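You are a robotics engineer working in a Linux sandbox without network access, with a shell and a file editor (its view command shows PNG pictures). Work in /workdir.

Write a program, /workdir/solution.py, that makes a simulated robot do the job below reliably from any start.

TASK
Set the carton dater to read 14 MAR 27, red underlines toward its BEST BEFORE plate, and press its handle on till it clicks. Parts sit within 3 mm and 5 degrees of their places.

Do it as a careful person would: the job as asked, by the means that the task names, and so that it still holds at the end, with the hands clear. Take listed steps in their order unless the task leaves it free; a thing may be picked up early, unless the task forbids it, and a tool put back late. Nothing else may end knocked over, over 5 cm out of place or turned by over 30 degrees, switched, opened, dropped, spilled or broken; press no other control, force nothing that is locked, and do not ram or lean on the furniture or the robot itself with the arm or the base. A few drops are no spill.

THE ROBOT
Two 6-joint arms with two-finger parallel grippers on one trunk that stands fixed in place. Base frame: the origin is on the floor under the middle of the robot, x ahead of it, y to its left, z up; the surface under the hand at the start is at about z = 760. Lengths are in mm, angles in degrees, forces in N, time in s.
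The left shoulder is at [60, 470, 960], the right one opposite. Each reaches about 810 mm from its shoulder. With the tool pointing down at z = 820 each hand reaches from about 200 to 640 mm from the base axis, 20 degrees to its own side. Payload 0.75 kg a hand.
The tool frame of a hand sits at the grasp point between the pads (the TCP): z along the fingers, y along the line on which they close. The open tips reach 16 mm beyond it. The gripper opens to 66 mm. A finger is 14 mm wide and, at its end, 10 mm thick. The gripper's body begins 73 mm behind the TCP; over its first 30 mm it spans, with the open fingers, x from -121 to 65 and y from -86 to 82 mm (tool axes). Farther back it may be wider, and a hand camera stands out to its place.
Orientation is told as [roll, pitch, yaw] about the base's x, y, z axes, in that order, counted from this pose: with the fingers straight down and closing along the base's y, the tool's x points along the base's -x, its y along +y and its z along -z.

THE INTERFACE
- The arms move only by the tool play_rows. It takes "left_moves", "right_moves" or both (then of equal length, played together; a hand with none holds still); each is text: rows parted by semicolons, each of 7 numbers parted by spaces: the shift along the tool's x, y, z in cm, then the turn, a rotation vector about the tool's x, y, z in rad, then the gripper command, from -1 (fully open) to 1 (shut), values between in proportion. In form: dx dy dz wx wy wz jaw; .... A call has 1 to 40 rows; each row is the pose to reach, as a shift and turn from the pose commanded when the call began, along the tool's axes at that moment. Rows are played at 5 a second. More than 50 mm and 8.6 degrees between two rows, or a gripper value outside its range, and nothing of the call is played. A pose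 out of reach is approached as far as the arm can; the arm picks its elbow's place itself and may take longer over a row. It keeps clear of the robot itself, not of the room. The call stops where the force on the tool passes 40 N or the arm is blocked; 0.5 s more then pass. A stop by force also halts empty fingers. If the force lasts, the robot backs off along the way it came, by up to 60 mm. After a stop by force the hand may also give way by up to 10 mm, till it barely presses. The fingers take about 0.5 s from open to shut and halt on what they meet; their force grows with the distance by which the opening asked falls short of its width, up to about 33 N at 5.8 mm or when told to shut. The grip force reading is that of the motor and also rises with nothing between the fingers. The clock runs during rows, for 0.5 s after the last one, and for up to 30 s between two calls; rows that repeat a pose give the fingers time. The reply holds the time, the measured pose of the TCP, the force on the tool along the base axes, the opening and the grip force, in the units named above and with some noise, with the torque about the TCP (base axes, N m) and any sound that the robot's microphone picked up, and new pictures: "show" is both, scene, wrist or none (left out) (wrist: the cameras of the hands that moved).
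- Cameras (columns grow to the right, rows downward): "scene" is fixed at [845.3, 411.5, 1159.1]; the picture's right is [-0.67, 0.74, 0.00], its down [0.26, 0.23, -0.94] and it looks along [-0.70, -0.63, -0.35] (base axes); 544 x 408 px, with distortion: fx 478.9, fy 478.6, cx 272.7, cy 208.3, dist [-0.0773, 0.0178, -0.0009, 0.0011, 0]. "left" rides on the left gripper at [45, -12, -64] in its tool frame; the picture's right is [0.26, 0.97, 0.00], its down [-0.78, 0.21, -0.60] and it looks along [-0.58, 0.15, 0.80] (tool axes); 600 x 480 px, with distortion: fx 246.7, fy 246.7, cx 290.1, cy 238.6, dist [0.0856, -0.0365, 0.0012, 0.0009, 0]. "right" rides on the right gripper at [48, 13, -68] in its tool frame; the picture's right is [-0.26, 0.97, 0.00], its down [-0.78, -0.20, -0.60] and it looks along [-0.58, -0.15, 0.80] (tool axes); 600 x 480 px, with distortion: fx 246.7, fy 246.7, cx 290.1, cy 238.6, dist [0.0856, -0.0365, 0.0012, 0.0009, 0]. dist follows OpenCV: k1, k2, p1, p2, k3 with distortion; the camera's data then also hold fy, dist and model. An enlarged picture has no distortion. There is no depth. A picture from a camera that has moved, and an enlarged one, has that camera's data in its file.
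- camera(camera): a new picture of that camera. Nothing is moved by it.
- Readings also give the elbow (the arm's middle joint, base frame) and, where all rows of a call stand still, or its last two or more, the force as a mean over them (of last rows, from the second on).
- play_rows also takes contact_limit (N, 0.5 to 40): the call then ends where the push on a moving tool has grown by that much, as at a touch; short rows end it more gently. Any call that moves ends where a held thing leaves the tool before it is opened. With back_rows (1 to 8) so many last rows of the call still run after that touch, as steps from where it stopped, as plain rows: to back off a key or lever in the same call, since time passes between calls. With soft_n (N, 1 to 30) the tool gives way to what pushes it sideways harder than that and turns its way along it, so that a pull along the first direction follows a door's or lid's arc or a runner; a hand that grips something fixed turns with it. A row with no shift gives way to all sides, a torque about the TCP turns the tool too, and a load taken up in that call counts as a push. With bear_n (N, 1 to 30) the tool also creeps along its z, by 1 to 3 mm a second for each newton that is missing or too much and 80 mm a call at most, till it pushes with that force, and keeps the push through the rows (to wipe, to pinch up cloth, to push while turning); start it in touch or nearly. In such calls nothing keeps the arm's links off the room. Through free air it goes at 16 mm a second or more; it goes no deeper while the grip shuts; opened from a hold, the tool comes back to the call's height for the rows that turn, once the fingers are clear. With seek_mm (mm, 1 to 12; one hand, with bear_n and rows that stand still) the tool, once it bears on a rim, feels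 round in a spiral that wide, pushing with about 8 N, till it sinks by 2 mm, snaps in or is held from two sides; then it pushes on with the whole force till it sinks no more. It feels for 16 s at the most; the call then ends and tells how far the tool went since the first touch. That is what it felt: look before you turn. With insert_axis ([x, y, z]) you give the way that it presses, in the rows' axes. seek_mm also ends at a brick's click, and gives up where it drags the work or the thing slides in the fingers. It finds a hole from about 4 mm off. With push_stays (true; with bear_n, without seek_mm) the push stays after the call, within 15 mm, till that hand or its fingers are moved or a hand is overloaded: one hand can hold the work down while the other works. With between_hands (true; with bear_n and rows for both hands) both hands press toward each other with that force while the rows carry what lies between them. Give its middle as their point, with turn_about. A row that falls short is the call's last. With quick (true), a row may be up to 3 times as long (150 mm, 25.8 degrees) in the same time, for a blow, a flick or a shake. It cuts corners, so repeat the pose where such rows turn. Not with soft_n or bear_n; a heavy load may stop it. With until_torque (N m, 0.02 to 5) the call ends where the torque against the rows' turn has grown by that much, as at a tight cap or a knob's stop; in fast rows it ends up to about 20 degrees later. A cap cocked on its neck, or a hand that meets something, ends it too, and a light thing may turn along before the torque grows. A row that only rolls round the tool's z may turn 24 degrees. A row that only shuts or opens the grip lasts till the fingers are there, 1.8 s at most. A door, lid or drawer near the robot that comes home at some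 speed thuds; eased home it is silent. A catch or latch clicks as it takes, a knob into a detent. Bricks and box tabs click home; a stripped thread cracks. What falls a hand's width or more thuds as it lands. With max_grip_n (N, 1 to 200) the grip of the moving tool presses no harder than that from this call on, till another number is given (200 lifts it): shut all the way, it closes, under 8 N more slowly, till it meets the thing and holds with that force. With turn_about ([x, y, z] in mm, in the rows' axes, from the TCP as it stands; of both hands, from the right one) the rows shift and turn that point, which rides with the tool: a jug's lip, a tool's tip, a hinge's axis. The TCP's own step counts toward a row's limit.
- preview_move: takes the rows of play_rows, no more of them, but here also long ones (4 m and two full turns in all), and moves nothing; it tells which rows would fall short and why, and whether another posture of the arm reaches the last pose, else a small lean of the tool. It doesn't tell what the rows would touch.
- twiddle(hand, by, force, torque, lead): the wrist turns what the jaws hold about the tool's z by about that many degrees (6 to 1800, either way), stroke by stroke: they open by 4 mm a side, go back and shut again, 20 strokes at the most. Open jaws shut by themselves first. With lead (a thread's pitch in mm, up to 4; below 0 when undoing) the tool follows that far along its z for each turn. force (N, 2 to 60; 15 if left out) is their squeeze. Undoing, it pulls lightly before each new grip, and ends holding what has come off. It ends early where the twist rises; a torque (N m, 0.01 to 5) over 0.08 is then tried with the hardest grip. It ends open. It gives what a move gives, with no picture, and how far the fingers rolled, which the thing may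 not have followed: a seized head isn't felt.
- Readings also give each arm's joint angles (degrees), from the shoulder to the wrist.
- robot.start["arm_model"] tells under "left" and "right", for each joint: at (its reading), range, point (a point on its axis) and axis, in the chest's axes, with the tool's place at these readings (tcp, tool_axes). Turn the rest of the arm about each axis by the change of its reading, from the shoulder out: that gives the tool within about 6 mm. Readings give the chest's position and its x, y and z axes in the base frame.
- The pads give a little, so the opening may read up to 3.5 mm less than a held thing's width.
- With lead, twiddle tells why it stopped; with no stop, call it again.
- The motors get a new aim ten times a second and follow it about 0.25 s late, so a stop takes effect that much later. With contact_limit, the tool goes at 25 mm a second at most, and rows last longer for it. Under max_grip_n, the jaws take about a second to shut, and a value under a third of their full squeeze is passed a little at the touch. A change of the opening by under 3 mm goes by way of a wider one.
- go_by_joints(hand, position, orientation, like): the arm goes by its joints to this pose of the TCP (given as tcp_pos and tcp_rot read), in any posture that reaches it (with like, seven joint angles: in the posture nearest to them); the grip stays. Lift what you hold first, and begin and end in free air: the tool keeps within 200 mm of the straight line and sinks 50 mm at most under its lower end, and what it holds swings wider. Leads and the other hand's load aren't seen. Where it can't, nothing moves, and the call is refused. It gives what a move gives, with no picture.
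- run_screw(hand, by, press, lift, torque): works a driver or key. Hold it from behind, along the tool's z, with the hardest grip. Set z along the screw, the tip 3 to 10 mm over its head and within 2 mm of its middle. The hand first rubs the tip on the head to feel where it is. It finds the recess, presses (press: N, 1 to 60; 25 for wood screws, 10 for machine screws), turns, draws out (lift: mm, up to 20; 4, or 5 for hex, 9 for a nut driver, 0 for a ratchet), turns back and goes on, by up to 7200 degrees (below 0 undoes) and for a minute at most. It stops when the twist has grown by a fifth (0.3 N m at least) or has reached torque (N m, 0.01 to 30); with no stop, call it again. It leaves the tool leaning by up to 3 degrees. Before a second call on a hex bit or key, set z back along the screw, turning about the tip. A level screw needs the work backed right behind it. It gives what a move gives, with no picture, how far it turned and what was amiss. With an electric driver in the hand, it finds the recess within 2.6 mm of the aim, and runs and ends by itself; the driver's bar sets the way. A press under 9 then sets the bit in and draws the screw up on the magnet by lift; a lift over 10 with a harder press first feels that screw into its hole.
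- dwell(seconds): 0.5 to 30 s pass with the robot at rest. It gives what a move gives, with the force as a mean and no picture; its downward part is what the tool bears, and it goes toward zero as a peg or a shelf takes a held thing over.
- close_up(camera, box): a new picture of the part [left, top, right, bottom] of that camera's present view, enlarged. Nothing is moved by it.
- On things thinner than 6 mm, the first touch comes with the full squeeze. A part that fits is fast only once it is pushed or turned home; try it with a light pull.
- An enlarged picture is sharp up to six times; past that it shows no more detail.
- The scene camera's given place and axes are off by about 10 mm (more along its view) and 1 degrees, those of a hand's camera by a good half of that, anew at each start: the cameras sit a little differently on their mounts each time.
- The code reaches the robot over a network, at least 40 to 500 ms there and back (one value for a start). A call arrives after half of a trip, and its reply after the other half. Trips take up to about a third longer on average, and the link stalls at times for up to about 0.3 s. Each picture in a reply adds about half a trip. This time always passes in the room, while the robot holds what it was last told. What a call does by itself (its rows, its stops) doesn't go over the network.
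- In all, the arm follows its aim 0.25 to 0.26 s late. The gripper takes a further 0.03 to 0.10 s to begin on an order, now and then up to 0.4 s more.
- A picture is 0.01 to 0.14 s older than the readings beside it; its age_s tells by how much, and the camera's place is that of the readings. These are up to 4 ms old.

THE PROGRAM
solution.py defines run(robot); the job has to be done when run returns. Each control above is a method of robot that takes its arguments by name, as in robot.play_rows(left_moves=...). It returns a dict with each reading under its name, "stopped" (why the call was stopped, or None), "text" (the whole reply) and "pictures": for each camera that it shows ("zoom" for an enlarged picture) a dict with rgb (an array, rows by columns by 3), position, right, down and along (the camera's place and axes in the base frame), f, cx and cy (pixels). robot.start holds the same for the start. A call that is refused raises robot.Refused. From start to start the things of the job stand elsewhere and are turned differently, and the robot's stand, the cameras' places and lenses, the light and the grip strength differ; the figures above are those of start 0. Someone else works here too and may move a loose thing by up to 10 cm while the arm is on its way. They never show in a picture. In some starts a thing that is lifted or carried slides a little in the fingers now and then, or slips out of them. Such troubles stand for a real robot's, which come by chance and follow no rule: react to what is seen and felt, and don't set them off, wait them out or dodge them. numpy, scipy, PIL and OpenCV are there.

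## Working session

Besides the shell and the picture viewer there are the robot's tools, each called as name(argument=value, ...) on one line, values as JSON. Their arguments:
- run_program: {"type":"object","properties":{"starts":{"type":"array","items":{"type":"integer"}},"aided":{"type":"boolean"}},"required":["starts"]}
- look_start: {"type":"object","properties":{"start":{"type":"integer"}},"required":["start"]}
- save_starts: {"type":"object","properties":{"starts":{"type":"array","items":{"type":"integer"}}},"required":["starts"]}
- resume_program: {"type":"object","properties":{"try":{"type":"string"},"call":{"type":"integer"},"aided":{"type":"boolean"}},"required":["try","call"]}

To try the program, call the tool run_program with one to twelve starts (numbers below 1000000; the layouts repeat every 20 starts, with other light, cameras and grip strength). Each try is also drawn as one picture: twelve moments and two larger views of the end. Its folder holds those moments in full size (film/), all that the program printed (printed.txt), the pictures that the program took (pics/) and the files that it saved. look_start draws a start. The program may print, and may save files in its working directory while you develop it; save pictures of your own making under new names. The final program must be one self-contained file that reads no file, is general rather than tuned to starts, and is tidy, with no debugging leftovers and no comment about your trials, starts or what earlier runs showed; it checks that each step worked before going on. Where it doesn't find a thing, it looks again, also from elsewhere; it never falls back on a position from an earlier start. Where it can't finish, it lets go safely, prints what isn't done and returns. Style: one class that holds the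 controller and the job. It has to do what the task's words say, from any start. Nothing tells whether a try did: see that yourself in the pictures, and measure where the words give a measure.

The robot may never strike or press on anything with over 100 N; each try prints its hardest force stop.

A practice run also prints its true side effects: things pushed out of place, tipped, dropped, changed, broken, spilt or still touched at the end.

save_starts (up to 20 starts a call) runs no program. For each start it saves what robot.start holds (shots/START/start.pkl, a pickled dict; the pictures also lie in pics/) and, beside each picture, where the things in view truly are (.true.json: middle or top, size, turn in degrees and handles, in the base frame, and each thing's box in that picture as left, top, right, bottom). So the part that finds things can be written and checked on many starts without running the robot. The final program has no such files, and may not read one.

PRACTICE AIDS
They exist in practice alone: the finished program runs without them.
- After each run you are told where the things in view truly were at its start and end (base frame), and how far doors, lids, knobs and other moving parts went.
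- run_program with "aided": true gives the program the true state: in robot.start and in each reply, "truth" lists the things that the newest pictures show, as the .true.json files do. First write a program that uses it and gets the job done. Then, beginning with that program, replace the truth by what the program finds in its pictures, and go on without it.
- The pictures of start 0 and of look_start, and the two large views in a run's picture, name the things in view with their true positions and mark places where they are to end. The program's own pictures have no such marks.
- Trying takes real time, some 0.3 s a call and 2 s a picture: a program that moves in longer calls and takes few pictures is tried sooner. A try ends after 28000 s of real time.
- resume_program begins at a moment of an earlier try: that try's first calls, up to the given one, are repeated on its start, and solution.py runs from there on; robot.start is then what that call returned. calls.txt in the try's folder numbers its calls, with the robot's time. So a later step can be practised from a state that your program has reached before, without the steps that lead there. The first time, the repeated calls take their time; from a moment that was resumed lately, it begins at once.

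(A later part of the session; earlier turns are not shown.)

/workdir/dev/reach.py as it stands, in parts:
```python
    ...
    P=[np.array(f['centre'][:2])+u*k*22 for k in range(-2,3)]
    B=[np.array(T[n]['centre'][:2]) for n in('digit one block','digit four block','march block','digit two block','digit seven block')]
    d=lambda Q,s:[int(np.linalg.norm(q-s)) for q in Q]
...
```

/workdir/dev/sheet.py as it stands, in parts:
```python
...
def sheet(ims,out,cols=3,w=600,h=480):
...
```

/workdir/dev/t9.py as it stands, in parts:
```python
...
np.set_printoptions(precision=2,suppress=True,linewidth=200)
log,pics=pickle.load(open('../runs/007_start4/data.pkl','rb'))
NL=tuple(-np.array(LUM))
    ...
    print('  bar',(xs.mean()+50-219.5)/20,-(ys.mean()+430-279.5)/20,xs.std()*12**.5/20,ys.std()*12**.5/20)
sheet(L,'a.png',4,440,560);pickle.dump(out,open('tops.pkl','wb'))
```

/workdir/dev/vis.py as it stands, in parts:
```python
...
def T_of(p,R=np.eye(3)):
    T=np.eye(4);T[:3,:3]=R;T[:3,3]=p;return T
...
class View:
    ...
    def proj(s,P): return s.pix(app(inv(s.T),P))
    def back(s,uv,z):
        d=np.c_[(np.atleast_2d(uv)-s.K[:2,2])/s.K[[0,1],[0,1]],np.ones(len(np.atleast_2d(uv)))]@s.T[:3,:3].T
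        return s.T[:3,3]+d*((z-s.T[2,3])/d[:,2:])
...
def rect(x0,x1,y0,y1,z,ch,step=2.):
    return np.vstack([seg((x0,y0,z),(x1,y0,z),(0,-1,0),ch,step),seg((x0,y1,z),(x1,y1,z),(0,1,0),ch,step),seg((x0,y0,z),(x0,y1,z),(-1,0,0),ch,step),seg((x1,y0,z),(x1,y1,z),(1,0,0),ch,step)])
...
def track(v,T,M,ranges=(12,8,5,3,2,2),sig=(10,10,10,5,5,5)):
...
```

View /workdir/dev/a.png

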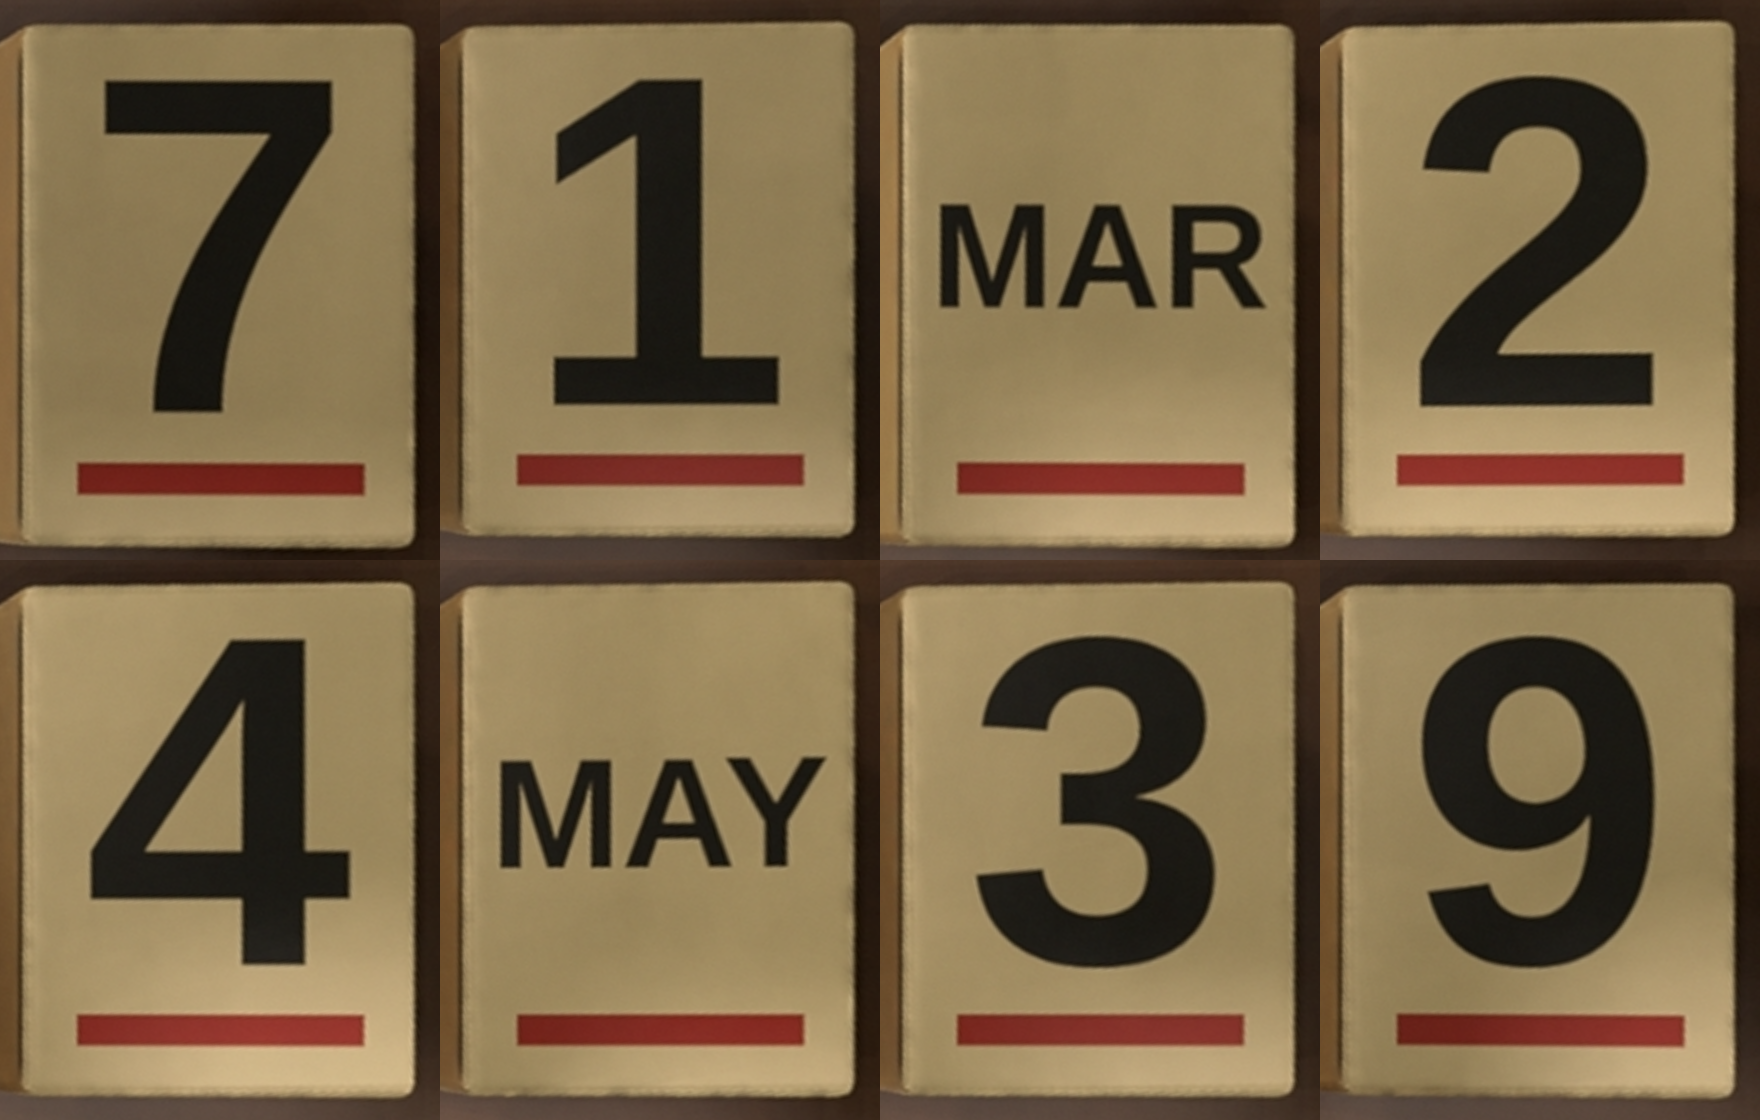

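```bash
cd /workdir/dev; cat > t10.py <<'E'
import pickle;from vis import *;from sheet import sheet
np.set_printoptions(precision=2,suppress=True,linewidth=200)
log,pics=pickle.load(open('../runs/007_start4/data.pkl','rb'));tops=pickle.load(open('tops.pkl','rb'))
NL=tuple(-np.array(LUM))
M=np.vstack([rect(-9.8,9.8,-12.8,12.8,-.15,NL,1),rect(-7.2,7.2,-10.28,-8.72,0,(0,1,0),.4)[:,:]])
names={'digit seven block':'7','digit one block':'1','march block':'MAR','digit two block':'2','digit four block':'4','may block':'MAY','digit three block':'3','digit nine block':'9'}
G={};L=[]
for p in pics[2:10]:
    v=View(p[3]);T=tops[p[0]][0]
    T=T_of(T[:3,3],Rot.from_rotvec([1.55,.8,-69.15],degrees=True).as_matrix());T[2,3]=799.3
    T[:3,3]=v.back(v.proj(tops[p[0]][0][:3,3]),799.3)[0]
    T,i=track(v,T,M,(6,4,3,2,2),sig=(10,10,10,.02,.02,1));print(vec(T),i['good'].mean())
    X,Y=np.meshgrid((np.arange(760)-379.5)/40,-(np.arange(840)-479.5)/40);U=v.proj(app(T,np.stack([X,Y,0*X],-1))).astype(np.float32)
    g=cv2.remap(v.im[...,0],U[...,0],U[...,1],cv2.INTER_CUBIC);bg=cv2.GaussianBlur(cv2.dilate(cv2.GaussianBlur(g,(0,0),6),np.ones((171,171))),(0,0),40)
    m=(g<(bg*.93+30)/2).astype(np.uint8);m[:20]=0;m[:,:15]=0;m[:,-15:]=0;m[815:]=0
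    cs=[c for c in cv2.findContours(m,cv2.RETR_LIST,1)[0] if cv2.contourArea(c)>500];P=[]
    for c in cs:
        a=cv2.approxPolyDP(c,4.5,True)[:,0]
        # straighten each side on the contour, then intersect neighbours
        c=c[:,0];idx=[int(np.nonzero((c==q).all(1))[0][0]) for q in a];ln=[]
        for k in range(len(a)):
            s=np.roll(c,-idx[k],0)[:(idx[(k+1)%len(a)]-idx[k])%len(c)+1];n=len(s);s=s[n//6:n-n//6].astype(np.float32)
            vx,vy,x,y=cv2.fitLine(s,cv2.DIST_L2,0,.01,.01).ravel();ln.append(np.cross([x,y,1],[x+vx,y+vy,1]))
        Q=[]
        for k in range(len(a)):
            q=np.cross(ln[k-1],ln[k]);q=q[:2]/q[2];Q.append(q if np.linalg.norm(q-a[k])<8 else a[k])
        Q=np.array(Q,float);P.append(np.round(np.c_[(Q[:,0]-379.5)/4,-(Q[:,1]-479.5)/4]).astype(int))
    G[names[p[0]]]=' | '.join(' '.join('%d,%d'%tuple(q) for q in a) for a in P)
    im=cv2.cvtColor(g.clip(0,255).astype(np.uint8),cv2.COLOR_GRAY2BGR);cv2.polylines(im,[np.int32(a*[4,-4]+[379.5,479.5]) for a in P],True,(0,255,0),2);L.append(im)
    print([int(cv2.contourArea(a.astype(np.float32),True)) for a in P])
for k in sorted(G):print(repr(k),':',repr(G[k]))
pickle.dump(G,open('glyphs.pkl','wb'));sheet(L,'a.png',4,380,420)
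E
python3 t10.py
```

```text
[328.1  206.87 799.9    1.55   0.8  -69.16] 0.9879518072289156
[7270]
[354.92 126.78 799.16   1.55   0.8  -69.11] 0.9879518072289156
[8136]
[387.28 227.69 799.52   1.55   0.8  -69.2 ] 0.963855421686747
[-175, -347, 1612, 1214, 1656]
[400.95 187.38 799.28   1.55   0.8  -69.16] 0.963855421686747
[10025]
[427.69 107.78 799.32   1.55   0.8  -69.18] 0.9879518072289156
[-1848, 11530]
[341.49 166.84 799.73   1.55   0.8  -69.18] 0.9879518072289156
[-199, 1741, 1358, 840]
[368.36  86.85 799.13   1.55   0.8  -69.14] 1.0
[9953]
[413.96 147.89 799.59   1.55   0.8  -69.21] 0.9698795180722891
[-2318, 13734]
'1' : '-10,100 -50,74 -51,73 -52,49 -14,72 -12,72 -12,-37 -13,-39 -53,-39 -53,-62 59,-62 59,-39 22,-39 21,-37 21,100'
'2' : '-34,95 -42,89 -50,80 -56,68 -58,56 -26,54 -23,65 -17,73 -8,77 3,77 11,75 17,70 20,62 20,50 16,41 8,31 -31,-3 -50,-23 -60,-40 -60,-63 56,-62 56,-37 -22,-37 -14,-25 32,13 45,29 52,43 54,57 52,70 48,82 40,90 33,95 14,102 -12,101 -23,99'
'3' : '-6,102 -27,98 -43,89 -54,75 -60,57 -28,55 -23,68 -16,74 -8,77 5,77 16,70 21,58 19,46 13,39 4,34 -19,33 -19,8 5,8 18,2 24,-8 24,-19 22,-27 17,-32 11,-36 -5,-38 -15,-36 -22,-31 -27,-23 -29,-15 -61,-18 -62,-20 -56,-37 -50,-46 -42,-53 -22,-62 5,-64 22,-61 36,-56 47,-47 55,-34 57,-17 56,-6 52,3 46,10 38,15 19,22 35,27 46,36 52,48 53,64 48,81 36,93 18,100'
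'4' : '11,69 11,-6 -37,-6 -37,-4 | 41,100 10,100 6,100 -64,-6 -64,-29 10,-29 11,-31 11,-62 42,-62 42,-30 44,-29 65,-29 65,-5 44,-6 42,-4 42,100'
'7' : '55,101 -58,99 -58,74 25,75 -5,30 -21,-2 -31,-34 -34,-62 0,-62 3,-32 12,-1 26,29 55,76'
'9' : '-6,77 6,76 15,70 20,61 23,49 22,37 18,28 10,21 -1,18 -10,19 -18,23 -24,32 -26,43 -26,55 -22,66 -16,73 | -7,102 -22,99 -35,94 -43,88 -50,80 -56,69 -58,57 -58,32 -53,19 -46,9 -36,0 -22,-5 -7,-5 6,-2 17,3 24,11 24,-5 20,-21 12,-34 0,-39 -9,-39 -16,-36 -22,-31 -26,-23 -56,-27 -49,-45 -38,-56 -22,-63 0,-64 15,-61 27,-56 38,-47 46,-35 51,-23 56,0 57,35 55,52 50,69 41,85 30,94 19,99 5,102'
'MAR' : '3,31 4,29 10,11 10,9 -5,9 | 46,31 49,32 66,32 70,27 70,21 65,17 47,16 46,18 | -29,39 -42,39 -54,1 -66,39 -80,38 -80,-11 -71,-11 -71,25 -58,-11 -51,-11 -38,26 -38,-11 -29,-11 | -3,39 -21,-11 -11,-11 -7,2 12,2 13,1 18,-11 28,-10 9,39 | 36,40 36,-10 46,-10 46,9 59,9 71,-10 82,-10 69,10 76,14 80,21 80,29 77,35 67,40'
'MAY' : '9,32 17,10 16,8 1,8 | -25,39 -39,39 -51,2 -52,1 -65,39 -79,39 -79,-14 -70,-14 -70,26 -56,-13 -48,-14 -36,25 -34,27 -34,-13 -25,-13 | 16,40 3,40 -17,-13 -6,-13 -1,1 20,1 25,-13 35,-13 | 83,41 72,41 58,17 45,41 34,41 53,9 53,-13 63,-13 63,9'
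```

View /workdir/dev/a.png

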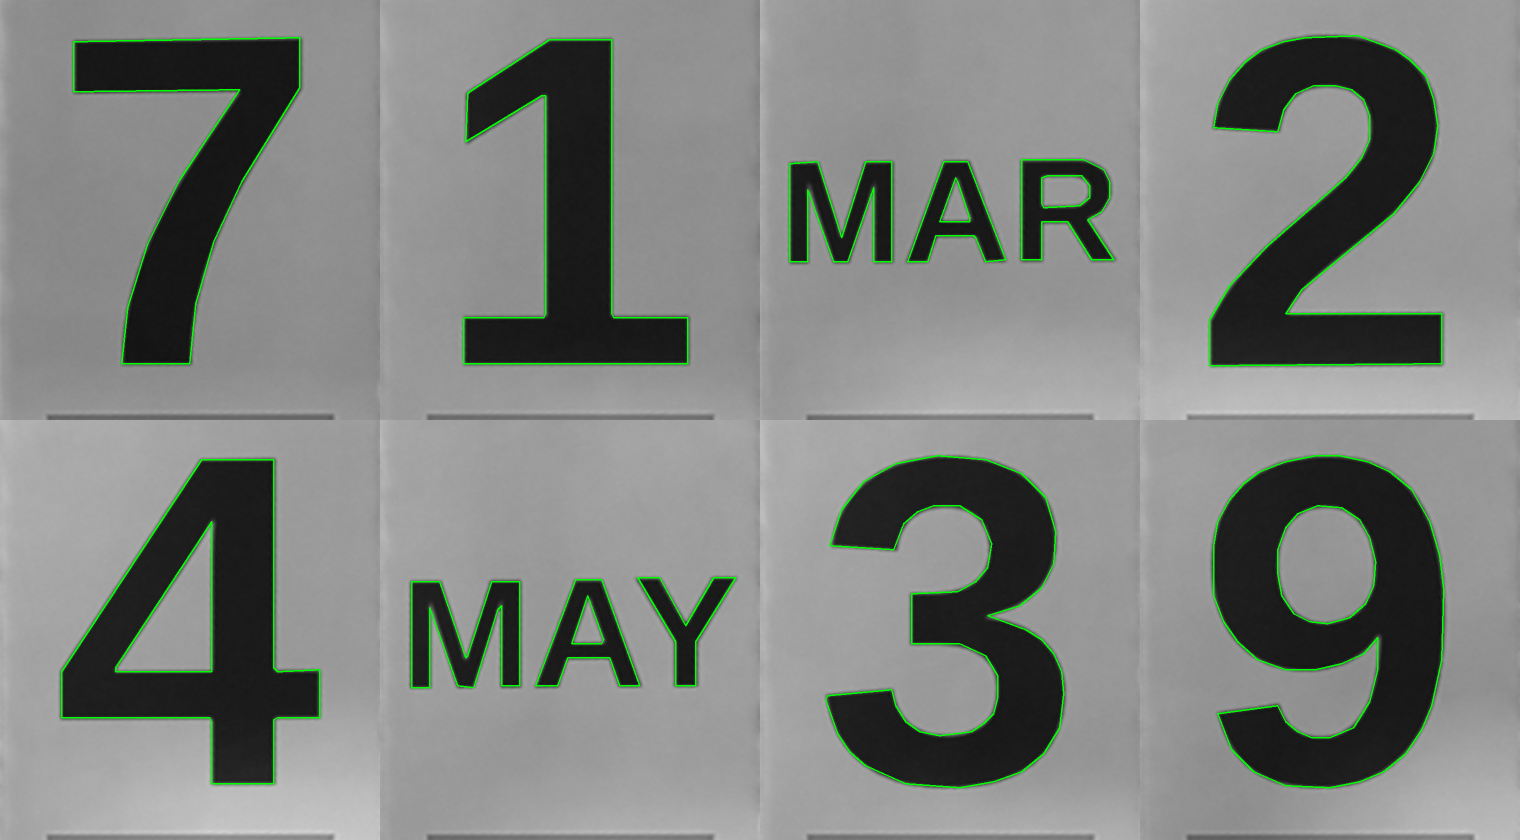

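```bash
cd /workdir; ls; ls dev runs; cat dev/base.py; cat dev/kin.py; cat dev/vis.py
```

```text
dev
pics
runs
shots
solution.py
start0
dev:
a.png
b.png
base.py
geo1.py
glyphs.pkl
kin.py
m_left.png
m_right.png
m_scene.png
mont.py
plot.py
reach.py
sheet.py
t1.py
t10.py
t2.py
t3.py
t4.py
t5.py
t6.py
t7.py
t8.py
t9.py
tops.pkl
vis.py

runs:
002_start1
003_start0
004_start0
005_start0
005_start1
005_start2
006_start2
006_start4
007_start4
import numpy as np, pickle, cv2, time
from scipy.spatial.transform import Rotation as Rot
R0=np.diag([-1.,1,-1])
def T_of(p,R):
    T=np.eye(4);T[:3,:3]=R;T[:3,3]=p;return T
def pose(p,rpy): return T_of(p,Rot.from_euler('xyz',rpy,degrees=True).as_matrix()@R0)
class B:
    def __init__(s,robot):
        s.r=robot;s.last=robot.start;s.cmd={h:pose(s.last[h+'_tcp_pos'],[0,0,0]) for h in('left','right')};s.jaw={'left':-1,'right':-1};s.log=[];s.pics=[]
    def read(s,h): return pose(s.last[h+'_tcp_pos'],s.last[h+'_tcp_rot'])
    def rec(s,tag,r):
        s.log.append((tag,{k:v for k,v in r.items() if k!='pictures'},{h:s.cmd[h].copy() for h in s.cmd}))
    def go(s,h,T,jaw=None,step=30,hold=0,**kw):
        if jaw is not None: s.jaw[h]=jaw
        D=np.linalg.inv(s.cmd[h])@T;w=Rot.from_matrix(D[:3,:3]).as_rotvec()
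        n=int(max(1,np.ceil(np.linalg.norm(D[:3,3])/step),np.ceil(np.linalg.norm(w)/0.14)))
        rows=[np.r_[D[:3,3]*k/n/10,w*k/n,s.jaw[h]] for k in list(range(1,n+1))+[n]*hold]
        r=s.r.play_rows(**{h+'_moves':'; '.join(' '.join('%.5f'%v for v in x) for x in rows)},show='none',**kw)
        s.cmd[h]=T.copy();s.last=r;s.rec('go',r)
        return r
    def pic(s,tag,cam,box=None):
        r=s.r.camera(camera=cam) if box is None else s.r.close_up(camera=cam,box=box)
        p=r['pictures'][cam if box is None else 'zoom']
        s.pics.append((tag,cam,box,p,{k:v for k,v in s.last.items() if k!='pictures'},r.get('truth')))
        return r
    def save(s):
        pickle.dump((s.log,s.pics),open('data.pkl','wb'))
import numpy as np
from scipy.spatial.transform import Rotation as Rot
from vis import T_of,inv
L1,A1,L2,L3=305.85,np.radians(11.227),300.,199.75
SH={'left':np.array([60,470,960.]),'right':np.array([60,-470,960.])}
def Rz(a):return Rot.from_euler('z',a).as_matrix()
def Ry(a):return Rot.from_euler('y',a).as_matrix()
def Rx(a):return Rot.from_euler('x',a).as_matrix()
def fk(h,q):
    q=np.radians(q);R=Rz(q[0]);p=SH[h]+R@Ry(q[1]+A1)@[0,0,L1];R=R@Ry(q[1]+q[2])
    p=p+R@[0,0,L2];R=R@Rz(q[3])@Ry(q[4])@Rz(q[5])
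    return T_of(p+R@[0,0,L3],R)
def ik(h,T):
    w=T[:3,3]-L3*T[:3,2]-SH[h];r=np.hypot(*w[:2]);d=np.linalg.norm(w)
    q0=np.arctan2(w[1],w[0]);a=np.arccos(np.clip((L1**2+d*d-L2**2)/(2*L1*d),-1,1));e=np.arccos(np.clip((d*d-L1**2-L2**2)/(2*L1*L2),-1,1))
    q1=np.arctan2(r,w[2])-a-A1;q2=e+A1
    R=(Rz(q0)@Ry(q1+q2)).T@T[:3,:3]
    return np.r_[np.degrees([q0,q1,q2]),Rot.from_matrix(R).as_euler('ZYZ',degrees=True)]
import numpy as np, cv2
from scipy.spatial.transform import Rotation as Rot
def T_of(p,R=np.eye(3)):
    T=np.eye(4);T[:3,:3]=R;T[:3,3]=p;return T
def inv(T): return T_of(-T[:3,:3].T@T[:3,3],T[:3,:3].T)
def flat(x,y,z,yaw): return T_of([x,y,z],Rot.from_euler('z',yaw,degrees=True).as_matrix())
def app(T,P): return np.asarray(P,float)@T[:3,:3].T+T[:3,3]
def vec(T): return np.r_[T[:3,3],Rot.from_matrix(T[:3,:3]).as_rotvec(degrees=True)]
class View:
    def __init__(s,p):
        s.K=np.array([[p['f'],0,p['cx']],[0,p.get('fy',p['f']),p['cy']],[0,0,1.]])
        im=p['rgb']
        if 'dist' in p:
            m=cv2.initUndistortRectifyMap(s.K,np.array(p['dist']),None,s.K,im.shape[1::-1],cv2.CV_32FC1)
            im=cv2.remap(im,*m,cv2.INTER_CUBIC)
        s.rgb=im;s.im=im.astype(np.float32)
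        U,_,V=np.linalg.svd(np.c_[p['right'],p['down'],p['along']])
        s.T=T_of(p['position'],U@V);s.f=p['f']
    def pix(s,Pc): return Pc[...,:2]/Pc[...,2:]*s.K[[0,1],[0,1]]+s.K[:2,2]
    def proj(s,P): return s.pix(app(inv(s.T),P))
    def back(s,uv,z):
        d=np.c_[(np.atleast_2d(uv)-s.K[:2,2])/s.K[[0,1],[0,1]],np.ones(len(np.atleast_2d(uv)))]@s.T[:3,:3].T
        return s.T[:3,3]+d*((z-s.T[2,3])/d[:,2:])
LUM=(.33,.34,.33);RED=(-.3,.7,.3)
def seg(a,b,out,ch,step=2.,trim=1.):
    a,b=np.array(a,float),np.array(b,float);L=np.linalg.norm(b-a);d=(b-a)/L
    t=np.linspace(trim,L-trim,max(2,int(L/step)))
    return np.c_[a+t[:,None]*d,np.tile(np.r_[d,out,ch],(len(t),1))]
def rect(x0,x1,y0,y1,z,ch,step=2.):
    return np.vstack([seg((x0,y0,z),(x1,y0,z),(0,-1,0),ch,step),seg((x0,y1,z),(x1,y1,z),(0,1,0),ch,step),seg((x0,y0,z),(x0,y1,z),(-1,0,0),ch,step),seg((x1,y0,z),(x1,y1,z),(1,0,0),ch,step)])
def search(v,Tc,M,r,thr=4.):
    Pc=app(Tc,M[:,:3]);u=v.pix(Pc);t=v.pix(app(Tc,M[:,:3]+.1*M[:,3:6]))-u;t/=np.linalg.norm(t,axis=1)[:,None]
    n=np.c_[-t[:,1],t[:,0]];n*=np.sign(((v.pix(app(Tc,M[:,:3]+.1*M[:,6:9]))-u)*n).sum(1))[:,None]
    s=np.arange(-r-2,r+2.01,.5)
    pr=0
    for k in(-1,0,1):
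        Q=(u[:,None]+k*t[:,None]+s[None,:,None]*n[:,None]).astype(np.float32)
        pr=pr+cv2.remap(v.im,Q[...,0],Q[...,1],cv2.INTER_LINEAR,borderMode=cv2.BORDER_REPLICATE)/3
    g=(pr*M[:,None,9:12]).sum(2);g=(g[:,4:]+g[:,3:-1]-g[:,1:-3]-g[:,:-4])/3;s=s[2:-2]
    pk=(g[:,1:-1]>=g[:,:-2])&(g[:,1:-1]>g[:,2:])&(g[:,1:-1]>thr)
    sc=np.where(pk,np.sqrt(abs(g[:,1:-1]))*np.exp(-.5*(s[1:-1]/r)**2),0);i=sc.argmax(1)+1;k=np.arange(len(i))
    a,b,c=g[k,i-1],g[k,i],g[k,i+1];d=s[i]+.25*(a-c)/np.minimum(a-2*b+c,-1e-6)
    h,w=v.im.shape[:2];ins=(u[:,0]>3)&(u[:,1]>3)&(u[:,0]<w-4)&(u[:,1]<h-4)&(Pc[:,2]>5)
    return u,n,np.clip(d,-r-1,r+1),(sc.max(1)>0)&ins,ins
def track(v,T,M,ranges=(12,8,5,3,2,2),sig=(10,10,10,5,5,5)):
    Tc=inv(v.T)@T;T0=Tc.copy();W=np.diag(1/np.r_[sig[:3],np.radians(sig[3:])]**2)
    for r in ranges:
        u,n,d,ok,ins=search(v,Tc,M,r);goal=(u*n).sum(1)+d
        for it in range(4):
            Pc=app(Tc,M[:,:3]);e=goal-(v.pix(Pc)*n).sum(1)
            g=np.c_[n,-(n*Pc[:,:2]).sum(1)/Pc[:,2]]*(v.f/Pc[:,2:])@Tc[:3,:3]
            J=np.c_[g,np.cross(M[:,:3],g)];c=max(.4,r*.6/(1+it));w=ok/(1+(e/c)**2)**2
            x=vec(inv(T0)@Tc);x[3:]=np.radians(x[3:])
            dx=np.linalg.solve(J.T@(J*w[:,None])+W,J.T@(w*e)-W@x)
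            Tc=Tc@T_of(dx[:3],Rot.from_rotvec(dx[3:]).as_matrix())
    good=ok&(abs(e)<1)
    return v.T@Tc,dict(good=good,ins=ins,e=e,u=u,n=n,rms=np.sqrt((e[good]**2).mean()) if good.any() else 9)
def draw(v,T,M,info=None,k=1):
    im=cv2.resize(v.rgb[...,::-1],None,fx=k,fy=k,interpolation=cv2.INTER_CUBIC);U=v.proj(app(T,M[:,:3]))
    for j,u in enumerate(U):
        if abs(u).max()<5000: cv2.circle(im,tuple(np.round(((u+.5)*k-.5)*16).astype(int)),16,(0,255,0) if info is None or info['good'][j] else (255,0,255),-1,cv2.LINE_AA,4)
    return im
FRAME=np.vstack([rect(x-8.7,x+8.7,-4.8,16.8,0,LUM) for x in(-44,-22,0,22,44)]+[rect(-50,50,-28.5,-13.5,.1,RED)])
def find_frame(v):
    r,g,b=v.im.transpose(2,0,1);m=((r>1.5*g)&(r>1.5*b)&(r>70)).astype(np.uint8)
    m=cv2.morphologyEx(m,cv2.MORPH_CLOSE,np.ones((5,5)));best=None
    for c in cv2.findContours(m,0,1)[0]:
        if len(c)<60: continue
        P=v.back(c[:,0].astype(float),778)[:,:2];(x,y),(w,h),a=cv2.minAreaRect(P.astype(np.float32))
        if w<h:w,h,a=h,w,a+90
        if not(60<w<130 and 8<h<30):continue
        for yaw in(a,a+180):
            T,i=track(v,flat(x,y,778,yaw)@T_of([0,21,0]),FRAME)
            if best is None or i['good'].sum()>best[1]['good'].sum():best=T,i
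    return best
```

```bash
cd /workdir; cat dev/t8.py; cat dev/sheet.py; cat shots/0/pics/*scene*.true.json 2>/dev/null | head -c 3500; ls shots/0 shots/0/pics
```

```text
import pickle,glob;from vis import *;from base import pose;from sheet import sheet
from scipy.optimize import least_squares
np.set_printoptions(precision=2,suppress=True,linewidth=200)
log,pics=pickle.load(open('../runs/004_start0/data.pkl','rb'))
V=[];W=[];G=[]
for p in pics[:4]:
    v=View(p[3]);v.T=inv(pose(p[4]['right_tcp_pos'],p[4]['right_tcp_rot']))@v.T;V.append(v);W.append(p[4]['right_grip_width']);G.append(0)
for i in range(20):
    if i==5: continue
    s=pickle.load(open(f'../shots/{i}/start.pkl','rb'))
    for h in('right','left'):
        v=View(s['pictures'][h]);v.T=inv(pose(s[h+'_tcp_pos'],s[h+'_tcp_rot']))@v.T;V.append(v);W.append(66);G.append(0 if len(G)==4 else G[-1]+1)
def line(a,b,out,n):
    a,b=np.array(a,float),np.array(b,float);t=np.linspace(.1,.9,n);return np.c_[a+t[:,None]*(b-a),np.tile(np.r_[(b-a)/np.linalg.norm(b-a),out,LUM],(n,1))]
def model(x,w):
    a,t,k1,k2,k3,k4,dw=x;M=[]
    for s in(1,-1):
        y=s*(w+dw)/2
        M+=[line((-a,y,16),(a,y,16),(0,-s,1),10),line((-a,y,16),(-a-k1*20,y+s*k4*20,-4),(0,-s,0),14),line((a,y+s*t,16),(a+k2*20,y+s*(t+k3*20),-4),(1,0,1),14)]
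    return np.vstack(M)
x=np.array([4.73,1.5,.2,.2,.55,0,0])
def coarse(v,M):
    g=cv2.GaussianBlur(np.sqrt(v.im.mean(2)),(0,0),1.2);gx,gy=cv2.Sobel(g,cv2.CV_32F,1,0),cv2.Sobel(g,cv2.CV_32F,0,1)
    u,n,*_=search(v,inv(v.T),M,2);a=np.arange(-12,12.1,.5);D=np.stack(np.meshgrid(a,a,a[::3]),-1).reshape(-1,3)
    U=v.proj(M[None,:,:3]+D[:,None]).astype(np.float32)
    sc=np.clip(cv2.remap(gx,U[...,0],U[...,1],1)[:32000]*n[:,0]+cv2.remap(gy,U[...,0],U[...,1],1)*n[:,1],-5,10).mean(1);return D[sc.argmax()]
X=np.zeros((max(G)+1,6))
def co(v,M):
    g=cv2.GaussianBlur(np.sqrt(v.im.mean(2)),(0,0),1.5);gx,gy=cv2.Sobel(g,cv2.CV_32F,1,0),cv2.Sobel(g,cv2.CV_32F,0,1)
    u,n,*_=search(v,inv(v.T),M,2);a=np.arange(-12,12.1,.8);D=np.stack(np.meshgrid(a,a,a),-1).reshape(-1,3)
    U=v.proj(M[None,:,:3]+D[:,None]).astype(np.float32)
    sc=np.clip(cv2.remap(gx,U[...,0],U[...,1],1)*n[:,0]+cv2.remap(gy,U[...,0],U[...,1],1)*n[:,1],-5,10).mean(1);return D[sc.argmax()]
for v,w,g in list(zip(V,W,G))[4:]: X[g,:3]=co(v,model(x,w))
def TT(p): return T_of([0,0,16])@T_of(p[:3],Rot.from_rotvec(p[3:],degrees=True).as_matrix())@T_of([0,0,-16])
for r in(6,4,2,2):
    S=[search(v,inv(v.T)@TT(X[g]),model(x,w),r,10) for v,w,g in zip(V,W,G)]
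    def res(z):
        o=[];Y=z[7:].reshape(-1,6)
        for v,w,g,(u,n,d,ok,ins) in zip(V,W,G,S):
            m=model(z[:7],w);o.append((((v.proj(app(TT(Y[g]),m[:,:3]))-u)*n).sum(1)-d)*ok)
        return np.r_[np.concatenate(o),(Y/[5,5,5,.6,.6,.6]).ravel()*.3]
    from scipy.sparse import lil_matrix
    sp=lil_matrix((len(V)*76+X.size,7+X.size));sp[:len(V)*76,:7]=1
    for k,g in enumerate(G): sp[k*76:k*76+76,7+6*g:13+6*g]=1
    for k in range(X.size): sp[len(V)*76+k,7+k]=1
    s=least_squares(res,np.r_[x,X.ravel()],loss='soft_l1',f_scale=.4,jac_sparsity=sp,max_nfev=25,x_scale='jac');x=s.x[:7];X=s.x[7:].reshape(-1,6);print(x,np.median(abs(s.fun)))
print(X[::2].mean(0),X[1::2].mean(0),X.std(0));print(X[:8]);print(np.median(abs(s.fun[:len(V)*76].reshape(-1,76)),1))
sheet([draw(v,TT(X[g]),model(x,w),None,1) for v,w,g in list(zip(V,W,G))[:4]],'a.png',2)
m=np.median(abs(s.fun[:len(V)*76].reshape(-1,76)),1)[4:];ok=m<.09
print(np.c_[X[:,:3],m][ok].T);print(X[ok].mean(0),np.median(X[ok],axis=0),X[ok].std(0))
C=np.array([v.T[:3,3] for v in V[4:]]);print(C[::2].mean(0),C[::2].std(0),C[1::2].mean(0),C[1::2].std(0));Ct=C-X[:,:3];print(Ct[::2][ok[::2]].mean(0),Ct[::2][ok[::2]].std(0),Ct[1::2][ok[1::2]].mean(0),Ct[1::2][ok[1::2]].std(0))
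sheet([draw(v,TT(X[g]),model(x,w),None,1) for v,w,g in [list(zip(V,W,G))[k] for k in(0,2,4,5,8,9)]],'a.png',3)
import sys,cv2,numpy as np
def sheet(ims,out,cols=3,w=600,h=480):
    L=[]
    for im in ims:
        if isinstance(im,str): im=cv2.imread(im)
        if im.ndim==2: im=cv2.cvtColor(im,cv2.COLOR_GRAY2BGR)
        k=min(w/im.shape[1],h/im.shape[0]); im=cv2.resize(im,None,fx=k,fy=k,interpolation=cv2.INTER_AREA if k<1 else cv2.INTER_CUBIC)[:h,:w]
        c=np.zeros((h,w,3),np.uint8);c[:im.shape[0],:im.shape[1]]=im;L.append(c)
    while len(L)%cols:L.append(np.zeros_like(L[0]))
    cv2.imwrite(out,np.vstack([np.hstack(L[k:k+cols]) for k in range(0,len(L),cols)]))
if __name__=='__main__': sheet(sys.argv[3:],sys.argv[1],int(sys.argv[2]))
{"time_s": 0.0, "things": [{"name": "dater frame", "centre": [430.0, -130.0, 774.0], "size": [160.0, 60.0, 28.0], "yaw": 72.0, "tilt": 0, "foot_top_z": [760.0, 788.0], "box": [152, 272, 225, 334]}, {"name": "digit seven block", "centre": [388.0, 178.0, 781.0], "size": [20.0, 26.0, 31.0], "yaw": -106.0, "tilt": 0, "foot_top_z": [766.0, 797.0], "box": [359, 346, 386, 376]}, {"name": "digit one block", "centre": [365.0, 97.0, 781.0], "size": [20.0, 26.0, 31.0], "yaw": -106.0, "tilt": 0, "foot_top_z": [766.0, 797.0], "box": [318, 316, 341, 342]}, {"name": "march block", "centre": [448.0, 161.0, 781.0], "size": [20.0, 26.0, 31.0], "yaw": -106.0, "tilt": 0, "foot_top_z": [766.0, 797.0], "box": [320, 363, 348, 395]}, {"name": "digit two block", "centre": [436.0, 121.0, 781.0], "size": [20.0, 26.0, 31.0], "yaw": -106.0, "tilt": 0, "foot_top_z": [766.0, 797.0], "box": [299, 346, 325, 376]}, {"name": "digit four block", "centre": [414.0, 40.0, 781.0], "size": [20.0, 26.0, 31.0], "yaw": -106.0, "tilt": 0, "foot_top_z": [766.0, 797.0], "box": [263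, 316, 286, 342]}, {"name": "dater handle", "centre": [373.0, -317.0, 794.0], "size": [156.0, 36.0, 68.0], "yaw": -117.0, "tilt": 0, "foot_top_z": [760.0, 827.0], "box": [133, 218, 164, 280]}, {"name": "digit three block", "centre": [354.0, 56.0, 781.0], "size": [20.0, 26.0, 31.0], "yaw": -106.0, "tilt": 0, "foot_top_z": [766.0, 797.0], "box": [299, 303, 322, 327]}, {"name": "may block", "centre": [377.0, 137.0, 781.0], "size": [20.0, 26.0, 31.0], "yaw": -106.0, "tilt": 0, "foot_top_z": [766.0, 797.0], "box": [338, 330, 363, 358]}, {"name": "digit nine block", "centre": [425.0, 80.0, 781.0], "size": [20.0, 26.0, 31.0], "yaw": -106.0, "tilt": 0, "foot_top_z": [766.0, 797.0], "box": [280, 330, 305, 357]}, {"name": "type case", "centre": [401.0, 109.0, 767.0], "size": [176.0, 116.0, 14.0], "yaw": -106.0, "tilt": 0, "foot_top_z": [760.0, 774.0], "box": [248, 314, 403, 418]}, {"name": "sealed nutmeg pouch", "centre": [575.0, -235.0, 767.0], "corners": [[645.0, -314.0, 771.0], [633.0, -147.0, 771.0], [505.0, -156.0, 772.0], [517.0, -323.0, 771.0]], "top_z": 775.0, "box": [12, 279, 133, 355]}, {"name": "waybill sticker", "centre": [575.0, -420.0, 761.0], "size": [100.0, 60.0, 1.0], "yaw": -94.0, "tilt": 0, "foot_top_z": [761.0, 762.0], "box": [-7, 264, 47, 296]}, {"name": "label backing card", "centre": [575.0, -420.0, 760.0], "size": [110.0, 70.0, 1.0], "yaw": -94.0, "tilt": 0, "foot_top_z": [760.0, 761.0], "box": [-8, 263, 50, 298]}, {"name": "teacup", "centre": [570.0, 50.0, 791.0], "size": [112.0, 86.0, 62.0], "yaw": 60.0, "tilt": 0, "foot_top_z": [760.0, 822.0], "handles": [[596.0, 95.0, 800.0]], "box": [146, 334, 226, 420]}, {"name": "teacup", "centre": [580.0, -70.0, 791.0], "size": [112.0, 86.0, 62.0], "yaw": -70.0, "tilt": 0, "foot_top_z": [760.0, 822.0], "handles": [[598.0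, -119.0, 800.0]], "box": [85, 309, 165, 381]}]}shots/0:
pics
start.pkl

shots/0/pics:
000_left.json
000_left.png
000_left.true.json
000_right.json
000_right.png
000_right.true.json
000_scene.json
000_scene.png
000_scene.true.json
```

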